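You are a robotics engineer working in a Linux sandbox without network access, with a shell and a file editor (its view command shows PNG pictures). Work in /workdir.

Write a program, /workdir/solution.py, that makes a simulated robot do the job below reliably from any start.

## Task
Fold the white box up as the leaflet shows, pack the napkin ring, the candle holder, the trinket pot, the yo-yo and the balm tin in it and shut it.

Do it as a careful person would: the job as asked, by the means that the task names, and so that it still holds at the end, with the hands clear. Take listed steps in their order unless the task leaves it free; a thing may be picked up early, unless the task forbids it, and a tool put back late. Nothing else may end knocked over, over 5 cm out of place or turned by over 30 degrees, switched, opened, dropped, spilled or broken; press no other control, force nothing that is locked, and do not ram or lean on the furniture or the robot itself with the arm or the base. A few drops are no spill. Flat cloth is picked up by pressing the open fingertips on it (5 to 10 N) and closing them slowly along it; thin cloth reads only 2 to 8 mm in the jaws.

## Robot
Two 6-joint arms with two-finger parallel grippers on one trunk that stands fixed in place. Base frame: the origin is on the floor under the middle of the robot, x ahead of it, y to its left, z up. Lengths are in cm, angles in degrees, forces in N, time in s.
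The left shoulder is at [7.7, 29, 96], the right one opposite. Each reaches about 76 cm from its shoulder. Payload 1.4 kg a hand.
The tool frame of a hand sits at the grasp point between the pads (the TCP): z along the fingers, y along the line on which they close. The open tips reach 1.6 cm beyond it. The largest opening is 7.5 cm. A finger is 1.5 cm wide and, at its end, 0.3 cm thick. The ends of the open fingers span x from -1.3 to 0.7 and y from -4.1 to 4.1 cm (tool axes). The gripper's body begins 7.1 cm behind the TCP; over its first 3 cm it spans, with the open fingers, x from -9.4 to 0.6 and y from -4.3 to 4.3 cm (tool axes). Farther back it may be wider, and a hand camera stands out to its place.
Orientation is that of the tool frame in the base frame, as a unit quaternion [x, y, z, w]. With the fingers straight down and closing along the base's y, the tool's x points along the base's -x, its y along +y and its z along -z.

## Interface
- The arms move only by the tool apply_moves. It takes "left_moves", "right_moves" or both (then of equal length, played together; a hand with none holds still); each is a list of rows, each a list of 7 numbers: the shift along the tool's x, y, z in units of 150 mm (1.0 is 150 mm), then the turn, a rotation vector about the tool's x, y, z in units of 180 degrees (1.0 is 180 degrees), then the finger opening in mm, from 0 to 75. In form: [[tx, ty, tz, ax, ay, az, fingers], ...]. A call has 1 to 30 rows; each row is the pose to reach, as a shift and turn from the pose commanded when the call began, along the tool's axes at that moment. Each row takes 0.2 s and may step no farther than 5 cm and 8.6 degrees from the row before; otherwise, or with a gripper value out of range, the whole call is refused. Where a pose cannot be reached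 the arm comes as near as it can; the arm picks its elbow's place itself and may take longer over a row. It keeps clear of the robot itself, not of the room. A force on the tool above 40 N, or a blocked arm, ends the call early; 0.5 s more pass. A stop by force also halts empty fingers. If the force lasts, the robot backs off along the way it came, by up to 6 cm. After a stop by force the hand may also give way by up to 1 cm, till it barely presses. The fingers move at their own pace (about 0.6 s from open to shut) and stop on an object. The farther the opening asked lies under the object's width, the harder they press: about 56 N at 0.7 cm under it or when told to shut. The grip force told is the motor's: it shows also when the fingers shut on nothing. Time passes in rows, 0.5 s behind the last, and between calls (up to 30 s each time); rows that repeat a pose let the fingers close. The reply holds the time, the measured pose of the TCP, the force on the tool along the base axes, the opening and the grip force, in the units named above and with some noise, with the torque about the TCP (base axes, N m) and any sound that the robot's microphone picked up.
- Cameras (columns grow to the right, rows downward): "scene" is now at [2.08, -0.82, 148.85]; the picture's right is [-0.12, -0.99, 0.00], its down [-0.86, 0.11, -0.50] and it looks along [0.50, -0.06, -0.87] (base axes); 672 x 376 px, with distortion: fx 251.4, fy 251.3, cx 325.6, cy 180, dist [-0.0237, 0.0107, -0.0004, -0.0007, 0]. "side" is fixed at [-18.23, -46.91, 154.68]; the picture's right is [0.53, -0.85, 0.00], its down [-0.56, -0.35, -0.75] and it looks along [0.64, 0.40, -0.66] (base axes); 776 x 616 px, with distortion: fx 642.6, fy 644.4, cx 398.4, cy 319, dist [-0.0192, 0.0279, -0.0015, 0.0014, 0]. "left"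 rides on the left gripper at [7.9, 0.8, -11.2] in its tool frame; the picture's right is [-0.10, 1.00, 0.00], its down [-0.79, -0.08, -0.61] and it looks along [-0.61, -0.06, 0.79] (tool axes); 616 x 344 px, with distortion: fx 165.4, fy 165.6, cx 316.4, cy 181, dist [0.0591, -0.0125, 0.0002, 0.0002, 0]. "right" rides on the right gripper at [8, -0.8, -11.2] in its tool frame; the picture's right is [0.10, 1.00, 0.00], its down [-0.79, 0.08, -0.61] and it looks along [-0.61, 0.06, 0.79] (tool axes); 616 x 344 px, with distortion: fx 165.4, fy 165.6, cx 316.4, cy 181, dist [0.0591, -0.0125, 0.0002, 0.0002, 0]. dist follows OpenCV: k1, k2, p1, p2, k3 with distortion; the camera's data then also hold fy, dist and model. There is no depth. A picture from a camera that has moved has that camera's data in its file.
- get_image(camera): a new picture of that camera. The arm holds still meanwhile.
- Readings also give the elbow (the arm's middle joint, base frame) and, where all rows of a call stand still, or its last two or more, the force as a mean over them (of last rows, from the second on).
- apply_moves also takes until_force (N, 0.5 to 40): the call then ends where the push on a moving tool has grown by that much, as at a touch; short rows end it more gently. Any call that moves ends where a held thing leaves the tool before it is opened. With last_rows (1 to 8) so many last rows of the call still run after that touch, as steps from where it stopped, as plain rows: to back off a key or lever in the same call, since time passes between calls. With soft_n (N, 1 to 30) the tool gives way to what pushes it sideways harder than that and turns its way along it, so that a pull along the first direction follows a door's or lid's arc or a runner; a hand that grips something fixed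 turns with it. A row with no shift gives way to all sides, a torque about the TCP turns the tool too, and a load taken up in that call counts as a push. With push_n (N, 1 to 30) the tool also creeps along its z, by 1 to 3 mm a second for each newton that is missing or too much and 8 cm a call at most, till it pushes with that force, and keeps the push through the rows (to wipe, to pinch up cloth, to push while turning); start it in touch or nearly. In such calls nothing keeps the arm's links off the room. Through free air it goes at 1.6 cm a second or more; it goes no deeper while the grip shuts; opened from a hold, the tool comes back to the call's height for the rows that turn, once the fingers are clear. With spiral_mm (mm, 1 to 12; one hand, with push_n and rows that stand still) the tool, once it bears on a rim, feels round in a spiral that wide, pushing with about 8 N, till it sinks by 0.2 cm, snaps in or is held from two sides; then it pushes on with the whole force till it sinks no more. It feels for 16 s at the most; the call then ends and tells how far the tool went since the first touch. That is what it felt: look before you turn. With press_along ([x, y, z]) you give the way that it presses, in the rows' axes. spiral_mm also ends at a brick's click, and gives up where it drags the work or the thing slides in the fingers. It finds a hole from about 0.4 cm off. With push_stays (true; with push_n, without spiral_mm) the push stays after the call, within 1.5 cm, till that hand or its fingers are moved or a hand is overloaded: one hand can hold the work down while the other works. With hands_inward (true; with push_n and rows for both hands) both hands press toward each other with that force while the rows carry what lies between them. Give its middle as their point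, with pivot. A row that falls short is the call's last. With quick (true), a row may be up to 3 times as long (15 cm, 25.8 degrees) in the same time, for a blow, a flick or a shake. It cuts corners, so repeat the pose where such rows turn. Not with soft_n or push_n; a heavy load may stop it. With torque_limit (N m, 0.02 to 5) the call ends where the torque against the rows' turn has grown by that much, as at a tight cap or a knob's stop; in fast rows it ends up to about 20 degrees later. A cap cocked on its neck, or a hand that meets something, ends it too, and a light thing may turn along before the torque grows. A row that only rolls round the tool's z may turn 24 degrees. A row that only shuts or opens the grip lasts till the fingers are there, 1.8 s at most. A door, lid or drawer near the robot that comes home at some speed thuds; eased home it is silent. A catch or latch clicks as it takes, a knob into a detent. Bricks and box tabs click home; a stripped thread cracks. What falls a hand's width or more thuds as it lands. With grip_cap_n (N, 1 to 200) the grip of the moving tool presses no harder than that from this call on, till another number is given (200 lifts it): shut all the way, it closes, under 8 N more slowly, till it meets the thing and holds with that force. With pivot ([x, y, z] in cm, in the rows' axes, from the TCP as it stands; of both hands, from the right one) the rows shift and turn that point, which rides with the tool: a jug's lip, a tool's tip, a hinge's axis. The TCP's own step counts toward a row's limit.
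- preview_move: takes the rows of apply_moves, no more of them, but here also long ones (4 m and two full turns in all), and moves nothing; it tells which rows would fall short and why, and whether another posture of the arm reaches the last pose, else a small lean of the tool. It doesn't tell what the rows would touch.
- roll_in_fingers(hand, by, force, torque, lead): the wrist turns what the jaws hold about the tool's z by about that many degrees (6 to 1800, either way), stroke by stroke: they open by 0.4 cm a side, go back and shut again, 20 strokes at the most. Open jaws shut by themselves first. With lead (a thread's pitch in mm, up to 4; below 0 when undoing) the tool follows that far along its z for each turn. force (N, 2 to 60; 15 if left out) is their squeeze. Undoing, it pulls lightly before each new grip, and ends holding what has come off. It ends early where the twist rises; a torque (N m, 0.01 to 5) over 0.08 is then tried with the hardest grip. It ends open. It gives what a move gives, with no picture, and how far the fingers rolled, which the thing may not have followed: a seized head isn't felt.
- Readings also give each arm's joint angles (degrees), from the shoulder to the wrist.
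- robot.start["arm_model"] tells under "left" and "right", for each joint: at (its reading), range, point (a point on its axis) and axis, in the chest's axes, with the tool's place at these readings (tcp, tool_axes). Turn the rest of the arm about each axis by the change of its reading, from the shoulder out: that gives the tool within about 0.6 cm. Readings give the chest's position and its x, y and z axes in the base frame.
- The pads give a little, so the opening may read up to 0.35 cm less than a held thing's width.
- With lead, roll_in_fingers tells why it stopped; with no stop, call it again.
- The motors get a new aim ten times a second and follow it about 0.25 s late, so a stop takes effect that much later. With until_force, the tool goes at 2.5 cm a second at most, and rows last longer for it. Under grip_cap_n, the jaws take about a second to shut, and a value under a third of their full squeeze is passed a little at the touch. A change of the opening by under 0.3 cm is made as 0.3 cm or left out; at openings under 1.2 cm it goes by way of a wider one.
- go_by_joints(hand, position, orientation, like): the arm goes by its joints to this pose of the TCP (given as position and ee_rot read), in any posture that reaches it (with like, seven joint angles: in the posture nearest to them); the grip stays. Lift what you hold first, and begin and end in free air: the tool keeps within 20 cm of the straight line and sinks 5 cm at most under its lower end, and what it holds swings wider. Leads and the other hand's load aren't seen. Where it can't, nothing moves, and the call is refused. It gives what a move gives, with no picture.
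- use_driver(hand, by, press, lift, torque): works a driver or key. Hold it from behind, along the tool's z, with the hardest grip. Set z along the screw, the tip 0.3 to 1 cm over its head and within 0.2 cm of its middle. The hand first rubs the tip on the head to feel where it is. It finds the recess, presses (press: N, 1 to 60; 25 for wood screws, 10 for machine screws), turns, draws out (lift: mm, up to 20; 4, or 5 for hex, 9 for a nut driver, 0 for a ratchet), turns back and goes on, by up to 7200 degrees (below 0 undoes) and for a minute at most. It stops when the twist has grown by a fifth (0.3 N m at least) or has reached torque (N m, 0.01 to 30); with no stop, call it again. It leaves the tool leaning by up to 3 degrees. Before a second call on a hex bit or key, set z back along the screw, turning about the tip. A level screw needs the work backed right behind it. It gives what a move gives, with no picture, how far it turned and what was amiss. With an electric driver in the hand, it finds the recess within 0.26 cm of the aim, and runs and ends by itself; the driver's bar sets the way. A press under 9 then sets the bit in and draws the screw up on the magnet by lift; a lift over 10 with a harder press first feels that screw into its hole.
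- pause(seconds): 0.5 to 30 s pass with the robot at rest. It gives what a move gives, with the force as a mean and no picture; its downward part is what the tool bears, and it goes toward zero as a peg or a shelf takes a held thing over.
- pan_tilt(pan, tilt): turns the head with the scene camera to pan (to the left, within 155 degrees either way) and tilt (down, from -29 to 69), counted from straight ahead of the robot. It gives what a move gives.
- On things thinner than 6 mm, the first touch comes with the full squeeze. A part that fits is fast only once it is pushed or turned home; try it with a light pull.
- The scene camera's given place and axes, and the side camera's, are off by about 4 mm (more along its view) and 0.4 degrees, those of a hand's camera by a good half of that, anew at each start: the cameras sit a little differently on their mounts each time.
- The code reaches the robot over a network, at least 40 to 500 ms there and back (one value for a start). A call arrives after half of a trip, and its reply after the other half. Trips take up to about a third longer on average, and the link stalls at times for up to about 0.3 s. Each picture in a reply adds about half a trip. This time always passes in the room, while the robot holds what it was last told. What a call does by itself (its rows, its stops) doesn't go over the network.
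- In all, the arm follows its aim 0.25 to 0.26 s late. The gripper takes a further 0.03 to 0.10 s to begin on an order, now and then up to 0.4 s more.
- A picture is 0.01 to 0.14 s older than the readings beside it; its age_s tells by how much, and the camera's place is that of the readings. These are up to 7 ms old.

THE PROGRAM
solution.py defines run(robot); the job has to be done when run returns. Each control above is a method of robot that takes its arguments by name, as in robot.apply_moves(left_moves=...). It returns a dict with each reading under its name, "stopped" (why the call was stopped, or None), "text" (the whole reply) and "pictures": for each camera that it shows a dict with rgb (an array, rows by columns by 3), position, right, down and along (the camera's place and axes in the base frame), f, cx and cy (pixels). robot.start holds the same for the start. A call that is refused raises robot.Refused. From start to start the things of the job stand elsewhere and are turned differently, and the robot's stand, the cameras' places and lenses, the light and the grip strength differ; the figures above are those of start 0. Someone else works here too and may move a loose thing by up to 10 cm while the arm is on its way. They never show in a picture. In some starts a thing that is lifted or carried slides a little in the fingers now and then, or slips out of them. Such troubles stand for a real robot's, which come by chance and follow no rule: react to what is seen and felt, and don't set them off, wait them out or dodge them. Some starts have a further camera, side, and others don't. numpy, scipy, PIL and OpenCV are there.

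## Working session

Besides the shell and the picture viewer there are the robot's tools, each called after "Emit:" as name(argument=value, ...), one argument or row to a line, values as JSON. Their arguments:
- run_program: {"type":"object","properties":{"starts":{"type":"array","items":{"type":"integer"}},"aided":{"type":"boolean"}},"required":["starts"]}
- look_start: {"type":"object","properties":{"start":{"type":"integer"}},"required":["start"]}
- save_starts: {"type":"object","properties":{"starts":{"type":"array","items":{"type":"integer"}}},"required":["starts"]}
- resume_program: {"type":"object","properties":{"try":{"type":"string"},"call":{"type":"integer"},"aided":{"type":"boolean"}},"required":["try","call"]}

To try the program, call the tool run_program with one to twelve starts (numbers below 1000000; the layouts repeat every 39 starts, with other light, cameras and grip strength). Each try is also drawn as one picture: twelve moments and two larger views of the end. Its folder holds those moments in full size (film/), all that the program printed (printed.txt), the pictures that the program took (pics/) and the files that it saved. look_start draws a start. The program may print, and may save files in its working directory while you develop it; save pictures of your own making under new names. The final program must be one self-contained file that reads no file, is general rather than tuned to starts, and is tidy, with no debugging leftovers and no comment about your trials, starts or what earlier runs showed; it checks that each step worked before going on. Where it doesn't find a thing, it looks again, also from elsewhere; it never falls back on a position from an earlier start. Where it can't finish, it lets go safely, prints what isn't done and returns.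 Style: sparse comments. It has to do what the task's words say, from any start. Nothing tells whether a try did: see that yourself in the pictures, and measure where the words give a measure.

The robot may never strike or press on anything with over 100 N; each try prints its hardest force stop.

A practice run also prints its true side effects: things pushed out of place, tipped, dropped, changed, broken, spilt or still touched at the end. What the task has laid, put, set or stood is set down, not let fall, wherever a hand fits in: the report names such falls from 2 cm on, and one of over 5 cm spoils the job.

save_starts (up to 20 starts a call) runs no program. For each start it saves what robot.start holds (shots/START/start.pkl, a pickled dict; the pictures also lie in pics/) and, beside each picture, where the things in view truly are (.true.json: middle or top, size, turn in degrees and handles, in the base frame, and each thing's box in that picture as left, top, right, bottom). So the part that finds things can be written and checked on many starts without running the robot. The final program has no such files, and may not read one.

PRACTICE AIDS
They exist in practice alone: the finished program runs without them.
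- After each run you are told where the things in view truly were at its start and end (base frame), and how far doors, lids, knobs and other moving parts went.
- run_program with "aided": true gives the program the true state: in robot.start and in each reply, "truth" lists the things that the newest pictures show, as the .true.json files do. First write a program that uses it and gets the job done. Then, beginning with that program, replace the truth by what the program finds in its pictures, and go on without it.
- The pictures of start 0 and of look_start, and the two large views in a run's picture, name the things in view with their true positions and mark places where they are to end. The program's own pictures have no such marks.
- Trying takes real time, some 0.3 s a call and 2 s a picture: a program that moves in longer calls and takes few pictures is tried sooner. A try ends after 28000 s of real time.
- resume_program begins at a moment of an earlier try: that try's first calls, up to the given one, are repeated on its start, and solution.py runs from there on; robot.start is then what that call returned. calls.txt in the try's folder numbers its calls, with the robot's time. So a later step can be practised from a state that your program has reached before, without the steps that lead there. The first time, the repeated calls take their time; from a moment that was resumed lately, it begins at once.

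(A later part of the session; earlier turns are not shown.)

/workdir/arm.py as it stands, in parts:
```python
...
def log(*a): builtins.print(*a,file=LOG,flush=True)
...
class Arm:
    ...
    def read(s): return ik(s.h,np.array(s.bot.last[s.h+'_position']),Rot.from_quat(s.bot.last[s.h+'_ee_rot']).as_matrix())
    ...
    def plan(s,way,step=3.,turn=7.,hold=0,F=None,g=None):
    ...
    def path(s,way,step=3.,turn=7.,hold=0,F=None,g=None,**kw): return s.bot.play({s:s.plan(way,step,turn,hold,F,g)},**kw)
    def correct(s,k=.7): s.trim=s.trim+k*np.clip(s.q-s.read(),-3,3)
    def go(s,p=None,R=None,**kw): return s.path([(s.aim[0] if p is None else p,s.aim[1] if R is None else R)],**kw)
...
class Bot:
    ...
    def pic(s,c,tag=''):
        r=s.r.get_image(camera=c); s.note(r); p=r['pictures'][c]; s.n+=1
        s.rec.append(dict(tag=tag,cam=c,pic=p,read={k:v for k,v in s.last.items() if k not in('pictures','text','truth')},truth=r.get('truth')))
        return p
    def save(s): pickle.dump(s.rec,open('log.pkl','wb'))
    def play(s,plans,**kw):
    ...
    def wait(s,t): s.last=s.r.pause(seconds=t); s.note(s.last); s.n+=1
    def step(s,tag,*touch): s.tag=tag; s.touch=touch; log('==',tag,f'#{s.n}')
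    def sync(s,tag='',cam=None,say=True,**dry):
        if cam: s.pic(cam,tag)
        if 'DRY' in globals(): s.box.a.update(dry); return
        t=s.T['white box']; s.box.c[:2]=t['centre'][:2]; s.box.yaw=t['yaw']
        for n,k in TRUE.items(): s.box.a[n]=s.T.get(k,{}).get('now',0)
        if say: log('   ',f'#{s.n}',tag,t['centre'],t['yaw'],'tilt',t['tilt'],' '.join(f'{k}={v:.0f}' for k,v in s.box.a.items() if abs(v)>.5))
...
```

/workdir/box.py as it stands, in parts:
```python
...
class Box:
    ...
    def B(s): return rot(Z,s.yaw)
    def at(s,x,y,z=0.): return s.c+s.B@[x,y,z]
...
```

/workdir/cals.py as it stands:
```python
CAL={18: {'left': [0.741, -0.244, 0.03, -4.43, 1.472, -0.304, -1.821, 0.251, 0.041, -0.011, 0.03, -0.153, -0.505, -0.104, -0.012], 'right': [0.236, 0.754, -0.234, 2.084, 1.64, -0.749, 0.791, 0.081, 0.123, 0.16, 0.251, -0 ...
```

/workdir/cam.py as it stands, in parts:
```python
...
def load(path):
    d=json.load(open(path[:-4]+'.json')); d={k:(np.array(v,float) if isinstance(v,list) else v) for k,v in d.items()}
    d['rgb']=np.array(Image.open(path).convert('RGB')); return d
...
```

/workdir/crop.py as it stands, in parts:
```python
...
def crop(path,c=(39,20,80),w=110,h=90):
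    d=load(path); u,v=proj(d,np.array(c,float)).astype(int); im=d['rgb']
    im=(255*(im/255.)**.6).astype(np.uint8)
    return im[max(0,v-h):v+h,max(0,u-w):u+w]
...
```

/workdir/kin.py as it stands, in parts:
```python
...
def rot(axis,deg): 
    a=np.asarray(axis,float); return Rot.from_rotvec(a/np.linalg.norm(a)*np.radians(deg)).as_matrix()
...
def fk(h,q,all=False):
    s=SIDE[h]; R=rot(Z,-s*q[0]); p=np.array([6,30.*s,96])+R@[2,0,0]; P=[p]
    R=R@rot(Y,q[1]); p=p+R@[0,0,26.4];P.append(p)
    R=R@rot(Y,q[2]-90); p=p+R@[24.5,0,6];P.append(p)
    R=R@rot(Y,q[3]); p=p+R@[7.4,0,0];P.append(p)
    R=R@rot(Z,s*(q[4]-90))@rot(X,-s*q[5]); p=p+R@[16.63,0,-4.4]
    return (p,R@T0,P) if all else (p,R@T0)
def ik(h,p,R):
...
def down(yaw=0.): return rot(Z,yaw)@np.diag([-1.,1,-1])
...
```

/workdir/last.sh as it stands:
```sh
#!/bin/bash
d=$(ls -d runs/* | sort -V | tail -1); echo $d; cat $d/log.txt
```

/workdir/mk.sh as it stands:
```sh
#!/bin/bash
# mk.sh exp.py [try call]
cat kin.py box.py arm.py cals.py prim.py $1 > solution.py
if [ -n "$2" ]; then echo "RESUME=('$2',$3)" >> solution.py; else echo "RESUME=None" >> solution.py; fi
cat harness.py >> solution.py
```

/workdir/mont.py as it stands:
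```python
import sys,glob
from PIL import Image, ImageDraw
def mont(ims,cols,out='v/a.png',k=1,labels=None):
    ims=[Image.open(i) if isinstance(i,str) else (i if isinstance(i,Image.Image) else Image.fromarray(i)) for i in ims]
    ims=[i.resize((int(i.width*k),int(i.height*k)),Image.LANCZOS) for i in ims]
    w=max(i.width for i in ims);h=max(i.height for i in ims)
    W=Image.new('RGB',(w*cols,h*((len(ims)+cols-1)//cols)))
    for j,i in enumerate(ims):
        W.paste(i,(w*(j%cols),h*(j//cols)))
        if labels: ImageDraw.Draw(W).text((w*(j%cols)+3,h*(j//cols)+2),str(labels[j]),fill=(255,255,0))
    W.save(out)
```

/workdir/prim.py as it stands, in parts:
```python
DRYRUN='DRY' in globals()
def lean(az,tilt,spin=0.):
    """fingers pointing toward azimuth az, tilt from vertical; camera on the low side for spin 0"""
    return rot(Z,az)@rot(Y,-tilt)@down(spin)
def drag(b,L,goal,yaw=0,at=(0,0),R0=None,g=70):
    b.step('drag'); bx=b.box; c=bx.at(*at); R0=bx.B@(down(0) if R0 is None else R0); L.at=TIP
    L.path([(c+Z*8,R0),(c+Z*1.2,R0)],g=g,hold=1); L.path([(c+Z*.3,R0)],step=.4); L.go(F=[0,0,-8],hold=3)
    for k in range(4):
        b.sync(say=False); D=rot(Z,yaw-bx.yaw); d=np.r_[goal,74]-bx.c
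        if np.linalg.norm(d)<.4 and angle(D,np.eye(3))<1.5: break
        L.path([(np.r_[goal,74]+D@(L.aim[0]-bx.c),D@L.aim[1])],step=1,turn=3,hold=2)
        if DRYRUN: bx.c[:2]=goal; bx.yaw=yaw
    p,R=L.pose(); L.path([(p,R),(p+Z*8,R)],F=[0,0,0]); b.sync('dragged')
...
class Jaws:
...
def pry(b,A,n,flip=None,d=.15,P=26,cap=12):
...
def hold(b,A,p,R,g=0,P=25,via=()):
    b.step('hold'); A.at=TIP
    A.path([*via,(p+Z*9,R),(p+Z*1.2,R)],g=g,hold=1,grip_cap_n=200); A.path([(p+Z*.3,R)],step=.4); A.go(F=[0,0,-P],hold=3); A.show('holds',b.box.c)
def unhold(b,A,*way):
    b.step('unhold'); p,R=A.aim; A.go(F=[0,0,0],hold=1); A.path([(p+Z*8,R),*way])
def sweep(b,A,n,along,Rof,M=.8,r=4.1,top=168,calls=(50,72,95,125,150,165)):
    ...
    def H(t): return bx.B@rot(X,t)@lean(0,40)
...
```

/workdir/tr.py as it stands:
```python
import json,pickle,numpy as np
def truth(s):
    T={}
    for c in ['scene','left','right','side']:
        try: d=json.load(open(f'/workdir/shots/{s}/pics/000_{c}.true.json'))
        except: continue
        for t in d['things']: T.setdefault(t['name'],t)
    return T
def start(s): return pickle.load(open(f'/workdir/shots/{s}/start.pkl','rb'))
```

View /workdir/runs/041_start28/film.png

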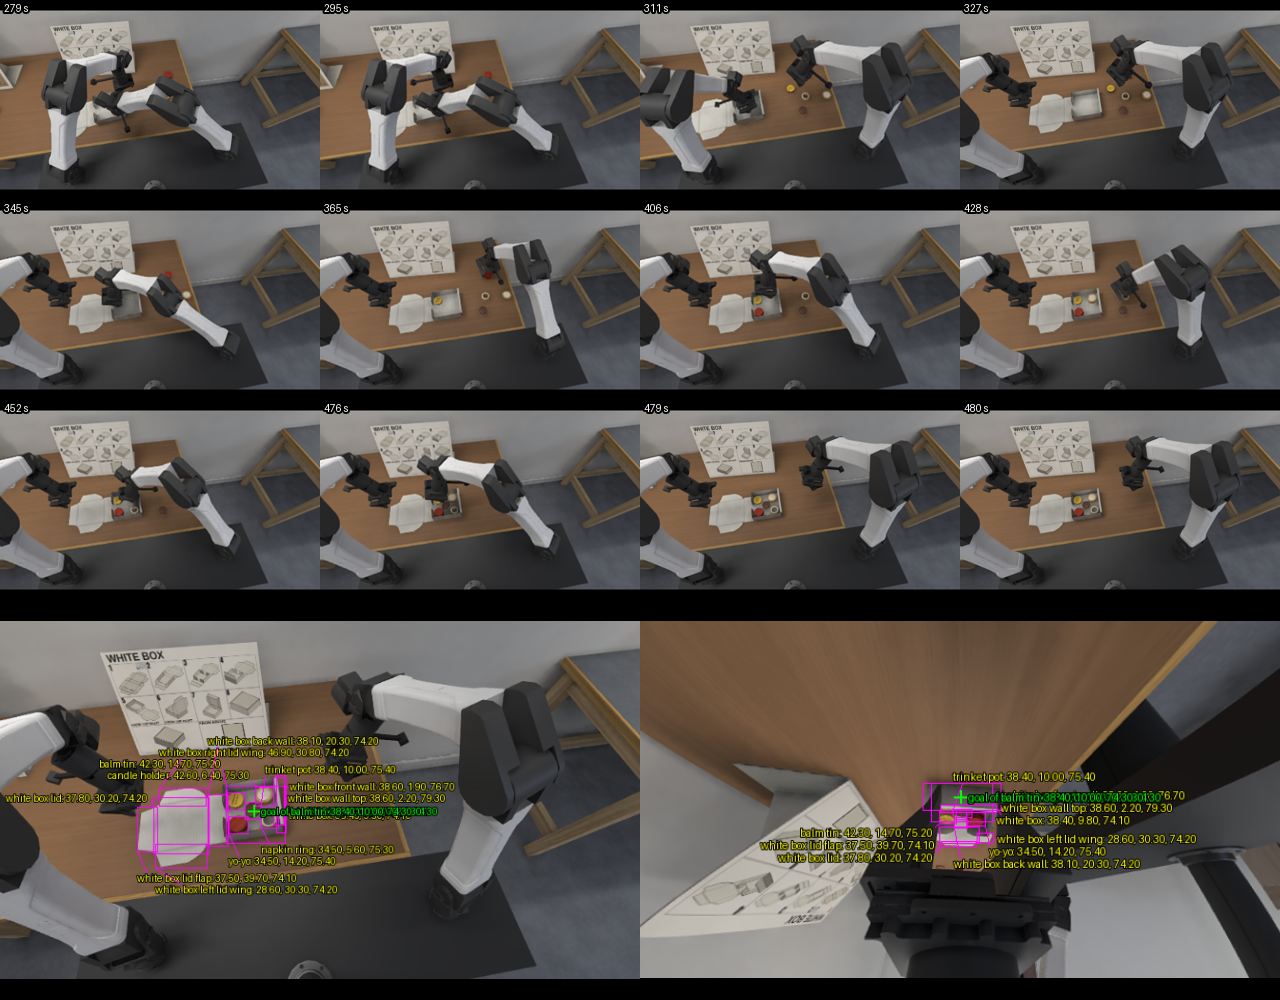

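```bash
cd /workdir
cat > e24.py <<'EOF'
def wings(b):
    L,R=b.L,b.R; bx=b.box
    b.step('up'); L.go(bx.at(0,20,9),bx.B@down(0))
    drag(b,L,(38.5,1),at=(0,17),g=70,R0=down(-90))
    L.go(bx.at(0,20,9)); L.go(bx.at(0,28,9),bx.B@down(0)); pry(b,L,'flap'); L.go(bx.at(0,22,9),bx.B@down(-90))
    pry(b,L,'wingR'); pry(b,L,'wingL'); L.go(bx.at(-11,28,8),bx.B@lean(-85,30))
    hold(b,R,bx.at(3,16.5),bx.B@lean(66,30),via=[(bx.at(0,0,12),bx.B@lean(66,35))],P=22)
    W=dict(M=.35,r=3.4,calls=(50,72,95,125,150,172))
    sweep(b,L,'wingL',2,lambda t:bx.B@rot(Y,-np.interp(t,[30,60,110],[3,6,18]))@lean(-90,30),**W)
    L.go(bx.at(-6,30,9)); L.go(bx.at(11,28,8),bx.B@lean(-90,30)); unhold(b,R)
    hold(b,R,bx.at(-2,16.5),bx.B@lean(70,30),P=22)
    sweep(b,L,'wingR',-2,lambda t:bx.B@rot(Y,np.interp(t,[30,80],[3,18]))@lean(-90,30),**W)
    L.go(bx.at(5,32,9)); L.go(bx.at(0,34,8),bx.B@lean(0,20))
    sweep(b,L,'flap',0,lambda t:bx.B@rot(X,-np.interp(t,[30,80],[3,15]))@lean(0,20),M=.35,r=3.4,calls=(50,72,95,112))
def run(robot):
    b=Bot(robot,CAL[28]); b.box.a.update(front=90,rim=81,inner=98,sideL=89,sideR=90,fearL=90,fearR=90,bearL=88,bearR=89); wings(b); b.pic('side'); b.save()
EOF
sed -i 's/^        if DRYRUN: bx.c\[:2\]=goal; bx.yaw=yaw/        if DRYRUN: bx.c[:2]=goal; bx.yaw=yaw/' prim.py
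./mk.sh e24.py; FROM=041_start28:90 python3 dry.py 28 ''
```

```text
up             
drag           box -0.1(lfing/bearR)
pry flap       
pry wingR      
pry wingL      
hold           box 0.5(rcam/sideL)
sweep wingL    lim 7(l6) hands 1.5(Lbody)
unhold         
sweep wingR    lim 5(l4) hands 0.2(Lbody) self 2.7()
sweep flap     
dry ok, t= 638
```

```bash
cd /workdir; sed -i "s/sweep(b,L,'wingL',2,/sweep(b,L,'wingL',-2,/; s/sweep(b,L,'wingR',-2,/sweep(b,L,'wingR',2,/; s/bx.at(3,16.5),bx.B@lean(66,30)/bx.at(3,17),bx.B@lean(70,26)/; s/bx.at(-2,16.5),bx.B@lean(70,30)/bx.at(-2,17),bx.B@lean(72,26)/" e24.py; ./mk.sh e24.py; FROM=041_start28:90 python3 dry.py 28 'hold,sweep'
```

```text
CRASH

  File "/workdir/solution.py", line 299, in run
    try: _run(t)
  File "/workdir/solution.py", line 278, in run
    b=Bot(robot,CAL[28]); b.box.a.update(front=90,rim=81,inner=98,sideL=89,sideR=90,fearL=90,fearR=90,bearL=88,bearR=89); wings(b); b.pic('side'); b.save()
  File "/workdir/solution.py", line 269, in wings
    hold(b,R,bx.at(3,17),bx.B@lean(70,26),via=[(bx.at(0,0,12),bx.B@lean(66,35))],P=22)
  File "/workdir/solution.py", line 204, in hold
    A.path([*via,(p+Z*9,R),(p+Z*1.2,R)],g=g,hold=1,grip_cap_n=200); A.path([(p+Z*.3,R)],step=.4); A.go(F=[0,0,-P],hold=3); A.show('holds',b.box.c)
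  File "/workdir/solution.py", line 105, in path
  File "/workdir/solution.py", line 101, in plan
    q=s.joints(*p); s.lead=np.clip(s.lead+(q-s.q)*3,-LAG,LAG); s.q=q
  File "/workdir/solution.py", line 89, in joints
    if q is None or min((q-s.off-LIM[:,0]).min(),(LIM[:,1]-q+s.off).min())<0: log('UNREACHABLE',s.h,p,q); s.bot.save(); raise RuntimeError('unreachable')
RuntimeError: unreachable
```

Emit:
resume_program(
  try="041_start28",
  call=234,
  aided=true,
)

```text
start 28: the program ran to its end; ended at 599 s after 60 calls; force stops 0; side effects: none; picture: runs/042_start28/film.png
truly, at the start (base frame, cm): white box middle [40.3, 21.9, 74.1], turned 8.0 degrees; napkin ring middle [40.8, -13.0, 75.0], turned -77.0 degrees; white box inside top [40.3, 22.1, 74.3], turned 8.0 degrees; candle holder middle [39.6, -25.4, 75.0], turned 97.0 degrees; trinket pot middle [32.2, -9.9, 75.1], turned 38.0 degrees; yo-yo middle [55.7, -17.6, 75.1], turned -125.0 degrees; balm tin middle [47.3, -5.2, 74.9], turned -77.0 degrees; white box left front ear middle [31.6, 10.2, 74.1], turned to -0.0 degrees (shut 90.0, open 0.0); white box left side middle [30.2, 20.6, 74.1], turned to -0.0 degrees (shut 90.0, open 0.0); white box front wall middle [41.7, 11.6, 74.1], turned to -0.0 degrees (shut 90.0, open 0.0); white box wall top middle [42.1, 8.7, 74.1], turned to -0.0 degrees (shut 90.0, open 0.0); white box inner wall middle [42.5, 5.9, 74.1], turned to -0.0 degrees (shut 90.0, open 0.0); white box left back ear middle [28.8, 30.9, 74.1], turned to 0.0 degrees (shut 90.0, open 0.0); white box back wall middle [38.9, 32.3, 74.1], turned to -0.0 degrees (shut 90.0, open 0.0); white box right front ear middle [51.8, 12.9, 74.1], turned to -0.0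 degrees (shut 90.0, open 0.0); white box right side middle [50.4, 23.3, 74.1], turned to -0.0 degrees (shut 90.0, open 0.0)
truly, at the end (base frame, cm): white box middle [38.4, 1.2, 74.1], turned 0.0 degrees; napkin ring middle [34.4, -2.8, 75.3], turned -18.0 degrees; white box inside top [38.4, 1.3, 74.3], turned 0.0 degrees; candle holder middle [42.5, -2.1, 75.3], turned 178.0 degrees; trinket pot middle [38.3, 1.6, 75.4], turned 91.0 degrees; yo-yo middle [33.3, 2.9, 75.4], turned -46.0 degrees; balm tin middle [43.4, 3.2, 75.2], turned -20.0 degrees; white box left lid wing middle [29.2, 21.9, 75.0], turned to 24.2 degrees (shut 90.0, open 0.0); white box wall top middle [38.4, -6.4, 79.3], turned to 80.8 degrees (shut 90.0, open 0.0); white box lid flap middle [38.1, 31.0, 74.8], turned to 19.0 degrees (shut 90.0, open 0.0); white box front wall middle [38.4, -6.8, 76.7], turned to 89.5 degrees (shut 90.0, open 0.0); white box inner wall middle [38.4, -6.0, 76.8], turned to 98.3 degrees (shut 90.0, open 0.0); white box lid middle [38.2, 21.6, 74.1], turned to 0.0 degrees (shut 90.0, open 0.0); white box right side middle [46.0, 1.2, 76.7], turned to 91.1 degrees (shut 90.0, open 0.0); white box left side middle [30.7, 1.1, 76.7], turned to 89.9 degrees (shut 90.0, open 0.0); white box right lid wing middle [47.2, 22.0, 75.0], turned to 26.0 degrees (shut 90.0, open 0.0)
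truly, parts that move: white box left front ear turns from 90 (shut) to 0 (open) degrees: -0 at the start, -0 to 89.6 on the way, 89.6 at the end; white box left side turns from 90 (shut) to 0 (open) degrees: -0 at the start, -0 to 89.9 on the way, 89.9 at the end; white box front wall turns from 90 (shut) to 0 (open) degrees: -0 at the start, -0 to 89.5 on the way, 89.5 at the end; white box wall top turns from 90 (shut) to 0 (open) degrees: -0 at the start, -0 to 81 on the way, 80.8 at the end; white box inner wall turns from 90 (shut) to 0 (open) degrees: -0 at the start, -0 to 98.3 on the way, 98.3 at the end; white box left back ear turns from 90 (shut) to 0 (open) degrees: 0 at the start, 0 to 132 on the way, 87.9 at the end; white box back wall turns from 90 (shut) to 0 (open) degrees: -0 at the start, -0.1 to 0.1 on the way, -0 at the end; white box right front ear turns from 90 (shut) to 0 (open) degrees: -0 at the start, -0 to -0 on the way, -0 at the end
CRASH
```

```bash
cd /workdir; ./last.sh
```

```text
runs/042_start28
== up #0
== drag #1
    #8 dragged [38.5, 1.2, 74.1] 0.0 tilt 0 front=90 rim=81 inner=98 sideL=90 fearL=90 bearL=88 sideR=91 bearR=89
== pry flap #10
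  shut roll -3 > 0.2 d 0.00 zi -0.10 w 4.44 N 13.7 F [0.5, 0.8, 18.0]
    #20 pried 44 [38.5, 1.1, 74.1] 0.0 tilt 0 front=90 rim=81 inner=98 flap=19 sideL=90 fearL=90 bearL=88 sideR=91 bearR=89
== pry wingR #21
  shut roll -3 > 0.4 d 0.39 zi -0.19 w 4.4 N 12.9 F [0.9, -0.8, 19.4]
    #30 pried 30 [38.4, 1.1, 74.1] 1.0 tilt 0 front=90 rim=81 inner=98 flap=19 sideL=90 fearL=90 bearL=88 sideR=91 bearR=89 wingR=10
  shut roll -3 > 9.7 d 0.34 zi -0.16 w 4.36 N 12.2 F [3.9, -1.0, 18.4]
    #40 pried 44 [38.4, 1.1, 74.1] 0.0 tilt 0 front=90 rim=81 inner=98 flap=19 sideL=90 fearL=90 bearL=88 sideR=91 bearR=89 wingR=26
== pry wingL #40
  shut roll -2 > 0.3 d -0.08 zi -0.04 w 4.51 N 9.1 F [-2.0, -4.1, 21.6]
    #49 pried 30 [38.4, 1.1, 74.1] 0.0 tilt 0 front=90 rim=81 inner=98 flap=19 sideL=90 fearL=90 bearL=88 wingL=7 sideR=91 bearR=89 wingR=26
  shut roll -2 > 8.0 d -0.52 zi -0.04 w 4.18 N 13.7 F [-1.4, -4.1, 17.7]
    #59 pried 44 [38.4, 1.2, 74.1] 0.0 tilt 0 front=90 rim=81 inner=98 flap=19 sideL=90 fearL=90 bearL=88 wingL=24 sideR=91 bearR=89 wingR=26
== hold #60
UNREACHABLE right [41.4 18.2 83. ] None
Traceback (most recent call last):
  File "solution.py", line 299, in run
    try: _run(t)
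         ~~~~^^^
  File "solution.py", line 278, in run
    b=Bot(robot,CAL[28]); b.box.a.update(front=90,rim=81,inner=98,sideL=89,sideR=90,fearL=90,fearR=90,bearL=88,bearR=89); wings(b); b.pic('side'); b.save()
                                                                                                                          ~~~~~^^^
  File "solution.py", line 269, in wings
    hold(b,R,bx.at(3,17),bx.B@lean(70,26),via=[(bx.at(0,0,12),bx.B@lean(66,35))],P=22)
    ~~~~^^^^^^^^^^^^^^^^^^^^^^^^^^^^^^^^^^^^^^^^^^^^^^^^^^^^^^^^^^^^^^^^^^^^^^^^^^^^^^
  File "solution.py", line 204, in hold
    A.path([*via,(p+Z*9,R),(p+Z*1.2,R)],g=g,hold=1,grip_cap_n=200); A.path([(p+Z*.3,R)],step=.4); A.go(F=[0,0,-P],hold=3); A.show('holds',b.box.c)
    ~~~~~~^^^^^^^^^^^^^^^^^^^^^^^^^^^^^^^^^^^^^^^^^^^^^^^^^^^^^^^^
  File "solution.py", line 105, in path
    def path(s,way,step=3.,turn=7.,hold=0,F=None,g=None,**kw): return s.bot.play({s:s.plan(way,step,turn,hold,F,g)},**kw)
                                                                                    ~~~~~~^^^^^^^^^^^^^^^^^^^^^^^^
  File "solution.py", line 101, in plan
    q=s.joints(*p); s.lead=np.clip(s.lead+(q-s.q)*3,-LAG,LAG); s.q=q
  File "solution.py", line 89, in joints
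    if q is None or min((q-s.off-LIM[:,0]).min(),(LIM[:,1]-q+s.off).min())<0: log('UNREACHABLE',s.h,p,q); s.bot.save(); raise RuntimeError('unreachable')
                                                                                                                        ^^^^^^^^^^^^^^^^^^^^^^^^^^^^^^^^^
RuntimeError: unreachable
```

```bash
cd /workdir; python3 - <<'EOF'
s=open('prim.py').read()
s=s.replace("A.path([*via,(p+Z*9,R),(p+Z*1.2,R)]","A.path([*via,(p+Z*9-BACK*R[:,2]*[1,1,0],R),(p+Z*1.2,R)]").replace("A.path([(p+Z*8,R),*way])","A.path([(p+Z*8-BACK*R[:,2]*[1,1,0],R),*way])").replace("DRYRUN='DRY' in globals()","DRYRUN='DRY' in globals(); BACK=0")
open('prim.py','w').write(s)
s=open('e24.py').read()
s=s.replace("at=(0,17),g=70,R0=down(-90)","at=(0,20),g=70,R0=lean(-90,25)").replace("def wings(b):","BACK=6\ndef wings(b):").replace("lean(70,26)","lean(72,29)").replace("lean(72,26)","lean(74,27)")
open('e24.py','w').write(s)
EOF
./mk.sh e24.py; FROM=041_start28:90 python3 dry.py 28 'hold,unhold,sweep'
```

```text
hold           box 1.6(rcam/sideL)
sweep wingL    lim 7(l6) hands 2.5(Lbody)
unhold         
sweep wingR    lim 5(l4) hands 0.2(Lbody) self 2.8()
sweep flap     hands 2.7(Lbody)
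dry ok, t= 637
```

```bash
cd /workdir; for v in "-3,16.5),bx.B@lean(74,27" "-3,16.5),bx.B@lean(76,31" "-4,16.5),bx.B@lean(84,31"; do sed -E "s/bx.at\(-2,17\),bx.B@lean\(74,27/bx.at($v/; s/np.interp\(t,\[30,80\],\[3,18\]\)\)@lean\(-90,30\)/np.interp(t,[30,80],[3,18]))@lean(-90,34)/" e24.py > /tmp/e.py; ./mk.sh /tmp/e.py; echo $v; FROM=041_start28:90 python3 dry.py 28 'hold,sweep wingR' | tail -4; done
```

```text
-3,16.5),bx.B@lean(74,27
hold           box 1.2(rcam/sideL)
sweep wingR    lim 4(l4) hands 1.7(Lbody)
dry ok, t= 637
-3,16.5),bx.B@lean(76,31
hold           box 0.5(rcam/sideL)
sweep wingR    lim 4(l4) hands 2.1(Lbody)
dry ok, t= 637
-4,16.5),bx.B@lean(84,31
hold           box 1.4(rcam/sideL)
sweep wingR    lim 4(l4)
dry ok, t= 637
```

```bash
cd /workdir; sed -i -E "s/bx.at\(-2,17\),bx.B@lean\(74,27/bx.at(-4,16.5),bx.B@lean(84,31/; s/np.interp\(t,\[30,80\],\[3,18\]\)\)@lean\(-90,30\)/np.interp(t,[30,80],[3,18]))@lean(-90,32)/" e24.py; ./mk.sh e24.py; FROM=041_start28:90 python3 dry.py 28 'hold,sweep wingR' | tail -4
```

```text
hold           box 1.4(rcam/sideL)
sweep wingR    lim 4(l4) hands 2.9(Lbody)
dry ok, t= 637
```

Emit:
resume_program(
  try="041_start28",
  call=234,
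  aided=true,
)

```text
start 28: the program ran to its end; ended at 588 s after 54 calls; force stops 2, the hardest at 54 N; side effects: gift box lid is still touched; picture: runs/043_start28/film.png
truly, at the start (base frame, cm): white box middle [40.3, 21.9, 74.1], turned 8.0 degrees; napkin ring middle [40.8, -13.0, 75.0], turned -77.0 degrees; white box inside top [40.3, 22.1, 74.3], turned 8.0 degrees; candle holder middle [39.6, -25.4, 75.0], turned 97.0 degrees; trinket pot middle [32.2, -9.9, 75.1], turned 38.0 degrees; yo-yo middle [55.7, -17.6, 75.1], turned -125.0 degrees; balm tin middle [47.3, -5.2, 74.9], turned -77.0 degrees; white box left front ear middle [31.6, 10.2, 74.1], turned to -0.0 degrees (shut 90.0, open 0.0); white box left side middle [30.2, 20.6, 74.1], turned to -0.0 degrees (shut 90.0, open 0.0); white box front wall middle [41.7, 11.6, 74.1], turned to -0.0 degrees (shut 90.0, open 0.0); white box wall top middle [42.1, 8.7, 74.1], turned to -0.0 degrees (shut 90.0, open 0.0); white box inner wall middle [42.5, 5.9, 74.1], turned to -0.0 degrees (shut 90.0, open 0.0); white box left back ear middle [28.8, 30.9, 74.1], turned to 0.0 degrees (shut 90.0, open 0.0); white box back wall middle [38.9, 32.3, 74.1], turned to -0.0 degrees (shut 90.0, open 0.0); white box right front ear middle [51.8, 12.9, 74.1], turned to -0.0 degrees (shut 90.0, open 0.0); white box right side middle [50.4, 23.3, 74.1], turned to -0.0 degrees (shut 90.0, open 0.0)
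truly, at the end (base frame, cm): white box middle [40.1, 1.2, 74.1], turned -4.0 degrees; napkin ring middle [35.6, -2.5, 75.3], turned -22.0 degrees; white box inside top [40.1, 1.3, 74.3], turned -4.0 degrees; candle holder middle [44.0, -2.3, 75.3], turned 175.0 degrees; trinket pot middle [40.0, 1.6, 75.4], turned 87.0 degrees; yo-yo middle [36.6, 5.9, 75.4], turned -52.0 degrees; balm tin middle [44.3, 5.8, 75.2], turned -20.0 degrees; white box left lid wing middle [32.4, 22.5, 74.8], turned to 19.8 degrees (shut 90.0, open 0.0); white box lid middle [41.4, 21.6, 74.1], turned to 0.0 degrees (shut 90.0, open 0.0); white box back wall middle [40.7, 11.6, 74.1], turned to -0.0 degrees (shut 90.0, open 0.0); white box right lid wing middle [50.5, 21.3, 74.5], turned to 11.8 degrees (shut 90.0, open 0.0); white box right back ear middle [45.4, 8.5, 76.7], turned to 88.3 degrees (shut 90.0, open 0.0); white box left back ear middle [35.7, 9.2, 76.8], turned to 87.3 degrees (shut 90.0, open 0.0); white box lid flap middle [42.0, 30.9, 74.8], turned to 19.1 degrees (shut 90.0, open 0.0); white box right side middle [47.7, 0.7, 76.7], turned to 89.6 degrees (shut 90.0, open 0.0); white box left side middle [32.4, 1.7, 76.7], turned to 88.9 degrees (shut 90.0, open 0.0)
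truly, parts that move: white box left front ear turns from 90 (shut) to 0 (open) degrees: -0 at the start, -0 to -0 on the way, -0 at the end; white box left side turns from 90 (shut) to 0 (open) degrees: -0 at the start, -0 to 88.9 on the way, 88.9 at the end; white box front wall turns from 90 (shut) to 0 (open) degrees: -0 at the start, -0 to 89.5 on the way, 89.5 at the end; white box wall top turns from 90 (shut) to 0 (open) degrees: -0 at the start, -0 to 80.9 on the way, 80.8 at the end; white box inner wall turns from 90 (shut) to 0 (open) degrees: -0 at the start, -0 to 98.3 on the way, 98.3 at the end; white box left back ear turns from 90 (shut) to 0 (open) degrees: 0 at the start, 0 to 87.5 on the way, 87.3 at the end; white box back wall turns from 90 (shut) to 0 (open) degrees: -0 at the start, -0.1 to 0.1 on the way, -0 at the end; white box right front ear turns from 90 (shut) to 0 (open) degrees: -0 at the start, -0 to 89.6 on the way, 89.6 at the end
CRASH
```

```bash
cd /workdir; ./last.sh | sed 's/front=90 rim=81 inner=98//' | cut -c1-170
```

```text
runs/043_start28
== up #0
== drag #1
  !! {} stopped in row 9 (left hand): the force on the tool passed its limit at 40 N (the readings are from after the stop); the commanded pose is now the measured one
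    #9 dragged [38.8, 1.1, 74.1] 1.0 tilt 0  bearL=87 wingL=1 bearR=88
== pry flap #11
  shut roll -3 > 0.4 d 0.15 zi -0.08 w 4.51 N 11.6 F [3.5, 3.2, 19.7]
    #21 pried 44 [38.7, 1.1, 74.1] 1.0 tilt 0  flap=19 sideL=89 bearL=87 wingL=1 sideR=90 fearR=90 bearR=88
== pry wingR #22
  shut roll -3 > 0.5 d 0.28 zi -0.16 w 4.55 N 12.4 F [-1.5, 0.2, 17.1]
    #31 pried 30 [38.7, 1.1, 74.1] 1.0 tilt 0  flap=19 sideL=89 bearL=87 wingL=1 sideR=90 fearR=90 bearR=88 wingR=12
== pry wingL #31
  shut roll -2 > 0.3 d -0.63 zi -0.03 w 4.07 N 10.3 F [-2.0, -1.0, 20.4]
    #41 pried 44 [38.7, 1.1, 74.1] 1.0 tilt 0  flap=19 sideL=89 bearL=87 wingL=20 sideR=90 fearR=90 bearR=88 wingR=12
== hold #42
 570.9 holds right aim [ 2.7  17.05  0.3 ] err [-0.46 -0.61 -0.48] dq [ 0.08 -0.28  1.23  0.45  0.32  0.15] F [-1.5, -3.1, 26.7] w 0.0 40.4
== sweep wingL #45
  50 > 38.6 lag 0.89 dz 0.06 F [1.2, -1.8, -3.1]
  72 > 50.3 lag 1.47 dz -0.30 F [-3.6, 1.2, -2.2]
  95 > 54.1 lag 2.48 dz -0.54 F [-10.7, 1.6, 9.7]
  125 > 33.5 lag 3.28 dz -1.14 F [-16.2, 2.2, 5.7]
  150 > 13.3 lag 4.78 dz -1.52 F [-11.5, 1.7, 6.8]
  !! {} stopped in row 4 (left hand): the force on the tool passed its limit at 54 N (the readings are from after the stop); the commanded pose is now the measured one
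  172 > 19.8 lag 0.00 dz 0.00 F [-2.9, 1.6, 5.7]
Traceback (most recent call last):
  File "solution.py", line 300, in run
    try: _run(t)
         ~~~~^^^
  File "solution.py", line 279, in run
    b=Bot(robot,CAL[28]); b.box.a.update(front=90,rim=81,inner=98,sideL=89,sideR=90,fearL=90,fearR=90,bearL=88,bearR=89); wings(b); b.pic('side'); b.save()
                                                                                                                          ~~~~~^^^
  File "solution.py", line 272, in wings
    sweep(b,L,'wingL',-2,lambda t:bx.B@rot(Y,-np.interp(t,[30,60,110],[3,6,18]))@lean(-90,30),**W)
    ~~~~~^^^^^^^^^^^^^^^^^^^^^^^^^^^^^^^^^^^^^^^^^^^^^^^^^^^^^^^^^^^^^^^^^^^^^^^^^^^^^^^^^^^^^^^^^
  File "solution.py", line 224, in sweep
    A.path([(tip(t),Rof(t)) for t in np.arange(a-8,95,-8)]+[(tip(95)+out*.6+Z*4,Rof(95))],F=[0,0,0]); A.trim*=0; b.sync('swept',**{n:90,**({'fear'+n[-1]:-40,'bear'+n[-1]:
    ~~~~~~^^^^^^^^^^^^^^^^^^^^^^^^^^^^^^^^^^^^^^^^^^^^^^^^^^^^^^^^^^^^^^^^^^^^^^^^^^^^^^^^^^^^^^^^^^
  File "solution.py", line 105, in path
    def path(s,way,step=3.,turn=7.,hold=0,F=None,g=None,**kw): return s.bot.play({s:s.plan(way,step,turn,hold,F,g)},**kw)
                                                                      ~~~~~~~~~~^^^^^^^^^^^^^^^^^^^^^^^^^^^^^^^^^^^^^^^^^
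  File "solution.py", line 134, in play
    s.last=s.r.apply_moves(**arg,**kw); s.note(s.last); s.n+=1
           ~~~~~~~~~~~~~~~^^^^^^^^^^^^
  File "solution.py", line 294, in call
    else: r=getattr(s.r,name)(**kw)
            ~~~~~~~~~~~~~~~~~^^^^^^
Refused: row 1 steps farther than a row can; nothing moved
```

```bash
cd /workdir; ls runs/043_start28/film; cat an12.py; python3 - <<'EOF'
import glob
from mont import mont
from PIL import Image
f=sorted(glob.glob('runs/043_start28/film/*.png'))
print([Image.open(x).size for x in f])
EOF
```

```text
00_476s.png
01_476s.png
02_504s.png
03_504s.png
04_504s.png
05_531s.png
06_531s.png
07_560s.png
08_560s.png
09_560s.png
10_588s.png
11_588s.png
import pickle,sys
exec(open('kin.py').read()); exec(open('cals.py').read())
np.set_printoptions(precision=2,suppress=True,linewidth=170)
t=pickle.load(open(f'runs/{sys.argv[1]}/tape.pkl','rb')); h=sys.argv[2]; cal=np.array(CAL[28][h])
for i in map(int,sys.argv[3:]):
    r=t[i][2]; q=ik(h,np.array(r[h+'_position']),Rot.from_quat(r[h+'_ee_rot']).as_matrix()); p,R=fk(h,q+cal[:6]); p=p+cal[6:9]
    print(i,'tip',p+R@[0,0,1.6],'corner',p+R@[.7,0,1.6],'cam',p+R@[8,.8*SIDE[h],-11.2],r[h+'_wrist_force'],r[h+'_torque'],r['stopped'])
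[(640, 400), (640, 400), (640, 400), (640, 400), (640, 400), (640, 400), (640, 400), (640, 400), (640, 400), (640, 400), (640, 400), (640, 400)]
```

```bash
cd /workdir; python3 - <<'EOF'
import pickle
exec(open('kin.py').read()); exec(open('cals.py').read())
np.set_printoptions(precision=2,suppress=True,linewidth=190)
t=pickle.load(open('runs/043_start28/tape.pkl','rb'))
def pose(r,h):
    cal=np.array(CAL[28][h]); q=ik(h,np.array(r[h+'_position']),Rot.from_quat(r[h+'_ee_rot']).as_matrix()); p,R=fk(h,q+cal[:6]); return p+cal[6:9]+R@[0,0,1.6],R
for i in list(range(1,11))+list(range(44,len(t))):
    r=t[i][2]
    if t[i][0]!='apply_moves': continue
    T={x['name']:x for x in r['truth']}; g=lambda n,k:T.get('white box '+n if n else 'white box',{}).get(k)
    p,R=pose(r,'left'); q,_=pose(r,'right')
    print(i,p,R[:,2],r['left_wrist_force'],r['left_torque'],'R',q,r['right_wrist_force'],g('','centre'),g('','yaw'),g('','tilt'),'lid',g('lid','centre'),g('lid','now'),g('back wall','now'),'w',g('left lid wing','now'))
EOF
python3 -c "
from mont import mont
from PIL import Image
mont([Image.open('runs/043_start28/film/11_588s.png').crop((150,80,450,300))],1,k=3)"
```

```text
1 [37.63 29.78 83.02] [-0.  0. -1.] [-4.6, 0.6, -0.2] [-0.04, -0.05, -0.02] R [ 39.17 -15.25  87.89] [4.8, 1.3, -0.2] [38.4, 9.8, 74.1] 2.0 0 lid [37.8, 30.2, 74.2] -0.1 0.1 w 0.1
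2 [37.44 29.9  75.05] [ 0.01 -0.42 -0.91] [-0.3, -0.6, 2.1] [0.04, 0.04, 0.05] R [ 39.15 -15.25  87.9 ] [2.3, 1.5, -0.6] [38.4, 9.8, 74.1] 2.0 0 lid [37.8, 30.2, 74.2] -0.1 0.1 w 0.1
3 [37.47 29.89 74.33] [ 0.   -0.42 -0.91] [-1.3, 0.2, 6.6] [0.08, -0.09, 0.09] R [ 39.15 -15.25  87.9 ] [3.2, 1.4, -0.6] [38.4, 9.8, 74.1] 2.0 0 lid [37.8, 30.2, 74.1] 0.0 -0.0 w 0.1
4 [37.42 29.86 74.25] [ 0.01 -0.42 -0.91] [2.7, 0.5, 15.0] [0.11, 0.11, 0.03] R [ 39.15 -15.25  87.9 ] [2.6, 1.3, -0.2] [38.4, 9.8, 74.1] 2.0 0 lid [37.8, 30.2, 74.1] 0.0 -0.0 w 0.1
5 [38.13 25.51 74.25] [-0.   -0.3  -0.95] [2.4, 0.1, 5.3] [0.08, -0.05, 0.09] R [ 39.14 -15.25  87.88] [1.7, 0.4, 0.1] [38.8, 6.2, 74.1] 1.0 0 lid [38.4, 26.6, 74.1] 0.0 -0.0 w 0.6
6 [37.86 22.37 74.11] [-0.01 -0.21 -0.98] [-2.7, 6.1, 11.6] [0.16, 0.02, -0.12] R [ 39.14 -15.25  87.88] [-0.3, 0.0, -0.3] [38.8, 4.0, 74.1] 2.0 0 lid [38.2, 24.4, 74.1] 0.0 -0.0 w 0.6
7 [38.09 19.46 74.12] [-0.01 -0.2  -0.98] [-0.5, 7.1, 12.3] [0.12, 0.13, 0.03] R [ 39.14 -15.25  87.88] [0.3, 0.0, 0.0] [38.8, 1.9, 74.1] 1.0 0 lid [38.5, 22.3, 74.1] 0.0 -0.0 w 0.7
8 [38.18 18.56 74.13] [-0.02 -0.21 -0.98] [-1.6, 6.2, 12.0] [0.17, -0.14, 0.13] R [ 39.13 -15.24  87.88] [0.0, -0.6, -0.3] [38.8, 1.1, 74.1] 1.0 0 lid [38.6, 21.5, 74.1] 0.0 -0.0 w 0.7
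9 [38.43 18.71 81.94] [-0.   -0.21 -0.98] [-1.0, -0.4, -3.0] [0.0, -0.08, 0.03] R [ 39.14 -15.25  87.88] [0.6, 0.4, -0.6] [38.8, 1.1, 74.1] 1.0 0 lid [38.5, 21.5, 74.1] -0.0 0.0 w 0.7
10 [38.06 21.26 82.77] [-0.02 -0.2  -0.98] [3.1, -1.0, -0.3] [0.04, -0.01, 0.02] R [ 39.14 -15.25  87.88] [0.7, 0.0, -0.1] [38.8, 1.1, 74.1] 1.0 0 lid [38.5, 21.5, 74.1] -0.0 0.0 w 0.7
44 [27.13 29.06 81.85] [ 0.05 -0.5  -0.86] [-2.0, -1.8, -0.9] [0.06, 0.03, 0.05] R [41.18 17.93 74.57] [-6.5, -8.5, 5.6] [38.7, 1.1, 74.1] 1.0 0 lid [38.2, 21.6, 74.1] 0.0 -0.0 w 19.5
45 [27.14 29.06 81.85] [ 0.05 -0.5  -0.86] [-0.9, -0.8, 0.6] [0.06, -0.01, 0.06] R [40.95 17.54 73.82] [-1.5, -3.1, 26.7] [38.7, 1.1, 74.2] 1.0 0 lid [38.2, 21.6, 74.1] 0.2 -0.1 w 19.5
46 [25.04 23.47 75.24] [ 0.04 -0.51 -0.86] [-0.4, 0.9, 1.2] [-0.04, 0.01, -0.03] R [40.95 17.55 73.82] [-2.0, -3.8, 26.4] [38.7, 1.1, 74.2] 1.0 0 lid [38.2, 21.6, 74.1] 0.2 -0.1 w 19.5
47 [26.44 23.25 74.58] [ 0.03 -0.5  -0.86] [-3.5, 0.5, 1.0] [0.0, -0.06, -0.04] R [40.96 17.55 73.82] [-2.2, -3.6, 26.8] [38.7, 1.2, 74.2] 1.0 0 lid [38.2, 21.6, 74.1] 0.2 -0.1 w 19.1
48 [27.28 23.39 76.2 ] [ 0.05 -0.5  -0.87] [1.2, -1.8, -3.1] [0.01, 0.09, 0.05] R [40.96 17.56 73.82] [-2.2, -3.4, 26.6] [38.7, 1.2, 74.2] 1.0 0 lid [38.2, 21.6, 74.1] 0.2 -0.1 w 38.6
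49 [28.01 23.37 76.86] [ 0.1  -0.5  -0.86] [-3.6, 1.2, -2.2] [0.0, 0.12, -0.04] R [40.97 17.56 73.82] [-1.7, -4.4, 26.8] [38.7, 1.2, 74.2] 1.0 0 lid [38.3, 21.6, 74.1] 0.2 -0.1 w 50.3
50 [28.48 23.45 77.01] [ 0.14 -0.5  -0.85] [-10.7, 1.6, 9.7] [0.05, 0.24, -0.02] R [41.   17.58 73.81] [-2.9, -4.8, 27.3] [38.7, 1.2, 74.2] 1.0 0 lid [38.3, 21.6, 74.1] 0.1 -0.1 w 54.1
51 [29.4  24.03 75.89] [ 0.17 -0.47 -0.86] [-16.2, 2.2, 5.7] [0.0, 0.17, 0.0] R [42.42 17.8  73.95] [-1.1, -4.6, 24.0] [39.5, 1.4, 74.2] -2.0 0 lid [40.1, 21.8, 74.1] 0.1 -0.1 w 33.5
52 [29.04 24.14 74.46] [ 0.1  -0.49 -0.87] [-11.5, 1.7, 6.8] [0.02, 0.25, 0.03] R [42.61 17.81 73.95] [0.4, -4.2, 23.2] [39.6, 1.4, 74.2] -2.0 0 lid [40.3, 21.8, 74.1] 0.1 -0.1 w 13.3
53 [28.72 24.15 74.2 ] [ 0.08 -0.49 -0.87] [-2.9, 1.6, 5.7] [0.08, -0.01, 0.03] R [43.32 17.9  74.32] [-1.7, -7.2, 10.9] [40.1, 1.2, 74.2] -4.0 0 lid [41.4, 21.6, 74.1] 0.1 -0.1 w 19.8
```

View /workdir/v/a.png

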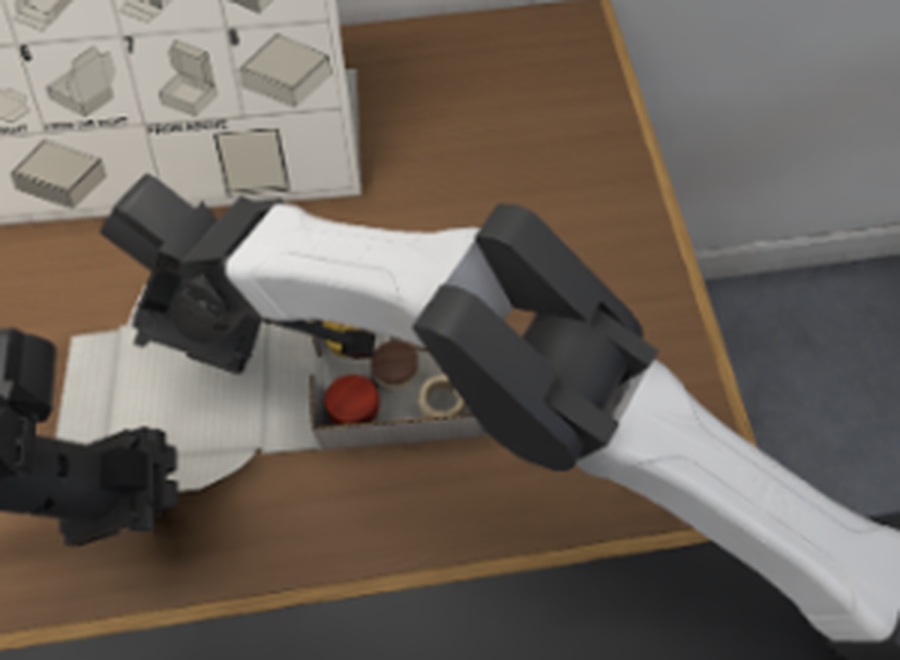

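```bash
cd /workdir
python3 - <<'EOF'
s=open('e24.py').read()
s=s.replace("at=(0,20),g=70,R0=lean(-90,25)","at=(0,18),g=70,R0=down(90)").replace("L.go(bx.at(0,20,9),bx.B@down(0))","L.go(bx.at(0,20,9),bx.B@down(45))")
s=s.replace("W=dict(M=.35,r=3.4,calls=(50,72,95,125,150,172))","W=dict(M=.8,r=3.3,calls=(38,55,72,95,125,150,172))").replace("M=.35,r=3.4,calls=(50,72,95,112)","M=.8,r=3.3,calls=(38,55,72,90,103)")
s=s[:s.index('def run')]+'''
def chain(bx,back,lid,r,off=.2): return bx.on('lid',0,13.02+r,-off,back=back,lid=lid)
def close(b):
    L,R=b.L,b.R; bx=b.box; H=lambda t:bx.B@rot(X,t)@down(0)
    def say(t): b.sync(say=False); log(t,bx.c[:2],bx.yaw,'tilt',b.T['white box']['tilt'],*[f'{n} {bx.a[n]}' for n in('back','lid','flap','wingL','wingR')],'L',bx.B.T@(L.pose()[0]-bx.c),b.last['left_wrist_force'],'R',bx.B.T@(R.pose()[0]-bx.c),b.last['right_wrist_force'])
    def dry(**a):
        if DRYRUN: bx.a.update(a)
    L.go(bx.at(0,36,8),H(-50)); unhold(b,R,(bx.at(0,0,11),bx.B@lean(85,40)))
    hold(b,R,bx.at(0,.3,2.4),bx.B@lean(88,42),P=18)
    b.step('raise','flap','lid','back')
    L.path([(bx.at(0,33,2),H(-55))],hold=2); L.correct(.6); L.path([(bx.at(0,32,.8),H(-55)),(bx.at(0,29.3,.8),H(-55))],step=.8); say('under')
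    L.path([(bx.at(0,27.8,2.2),H(-56)),(bx.at(0,25.5,5),H(-62)),(bx.at(0,21,9),H(-68))],step=1.2,hold=1); say('a')
    L.path([(bx.at(0,15,12),H(-68)),(bx.at(0,11,10.5),H(-65))],step=1.2,hold=1,F=bx.B@[0,-3,0]); say('b'); b.pic('side'); b.pic('left')
    L.path([(chain(bx,66,29,4.5),H(-62)),(chain(bx,80,32,4.5),H(-60))],step=.6,hold=2,F=bx.B@[0,-5,-1]); say('c')
    L.path([(chain(bx,50,18,4.5),H(-65))],step=1,hold=1,F=[0,0,0]); say('back'); dry(back=50,lid=18)
    unhold(b,R,(bx.at(0,-13,10),H(40)))
    b.step('stop','front'); R.path([(bx.at(0,-10.5,4.2),H(55))],hold=2); R.correct(.6); R.path([(bx.at(0,-8.3,4.2),H(55))],step=.6,hold=1); say('stop')
    b.step('over','flap','lid','back','front')
    def two(back,lid,t,w,r=4.8):
        G=H(-t); return chain(bx,back,lid,r)+G[:,1]*w/2,G,w*10
    def straddle(e,r=4.8,z=4.2):
        U=chain(bx,90,90-e,r); P=bx.at(0,8.1,z); d=bx.B.T@(U-P); return (U+P)/2,H(-np.degrees(np.arctan2(d[2],-d[1]))),10*np.linalg.norm(d)
    for v,F in (((80,32,60,1.5),(0,-5,-1)),((89,42,56,4.5),(0,-4,-3)),((90,55,47,5.6),(0,-4,-4))):
        b.play({L:L.plan([two(*v)],step=.6,turn=3,hold=2,F=bx.B@F),R:R.plan([],hold=2,F=bx.B@[0,3,0])}); say(v); dry(back=v[0],lid=v[1])
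    L.path([straddle(30),straddle(23)],step=.5,turn=3,hold=2,F=bx.B@[0,-4,-6]); say('straddle'); dry(back=90,lid=67); b.pic('side'); b.pic('right')
    b.step('tuck','flap','lid','back'); d=2.5
    def on(e,f,off=.3): return bx.on('flap',0,27.8+d,-off,back=90,lid=90-e,flap=f)
    e=180-bx.a['back']-bx.a['lid']; f=bx.a['flap']
    b.play({L:L.plan([],hold=2,F=bx.B@[0,-2,-6]),R:R.plan([(bx.at(0,-13,6),H(55)),(bx.at(0,-12,12),H(55)),(on(e,f,1.2),H(55))],hold=2,F=[0,0,0])}); R.correct(.5); say('at flap')
    def push(e,f):
        n=min(.72*(f-f0),.72*(.43*f+5.7))/d; F=n*np.array([0,np.cos(np.radians(e)),-np.sin(np.radians(e))*.7])
        b.play({L:L.plan([straddle(e)],step=.3,turn=2,hold=3,F=bx.B@[0,-2-F[1],-6]),R:R.plan([(on(e,f),H(55))],step=.3,hold=3,F=bx.B@F)}); say(f'e{e:.0f} f{f:.0f}')
    f0=f
    for f in (f0,75,92,106): push(e,f)
    for e in (18,13): push(e,106)
    dry(lid=77,flap=100); b.pic('side'); b.pic('right')
    b.play({L:L.plan([],hold=4,F=bx.B@[0,-2,-9]),R:R.plan([(on(13,90,1.5)+Z*.5,H(55))],step=.3,hold=2,F=[0,0,0])}); say('let go')
    R.path([(bx.at(0,-11,11),H(45))]); L.path([straddle(0)],step=.3,turn=2,hold=3,F=bx.B@[0,-2,-14]); say('down'); dry(lid=90,flap=90)
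    b.step('press','flap','lid','back','front','rim','inner')
    R.path([(bx.at(0,-5.5,10),H(30)),(bx.at(0,-5.5,5.5),H(30))],step=1); R.go(F=[0,0,-15],hold=4); say('pressed')
    L.go(F=[0,0,0],hold=1); L.path([(L.aim[0]+bx.B@[0,2,3],L.aim[1]),(bx.at(0,16,14),H(-20))]); say('L off')
    R.go(F=[0,0,0],hold=2); R.path([(bx.at(0,-5.5,9),H(30))],step=.5); R.go(bx.at(0,-15,14)); say('R off'); b.wait(3); say('3s'); b.wait(10); say('13s')
def run(robot):
    b=Bot(robot,CAL[28]); b.box.a.update(front=90,rim=81,inner=98,sideL=89,sideR=90,fearL=90,fearR=90,bearL=88,bearR=89); wings(b)
    if DRYRUN: b.box.a['flap']=53
    close(b); b.pic('side'); b.save()
'''
open('e26.py','w').write(s)
EOF
./mk.sh e26.py; FROM=041_start28:90 python3 dry.py 28 'up,drag,hold,unhold,raise,stop,over,tuck,press'
```

```text
up             
drag           box 0.6(lfing/bearR)
hold           box 1.4(rcam/sideL)
unhold         box 1.4(rcam/sideL)
raise          table 2.3(lbody)
stop           box 0.6(rfing/rim)
over           box -0.0(lfing/wingR)
tuck           box 0.5(rfing/inner)
press          box 1.1(lfing/bearL)
dry ok, t= 719
```

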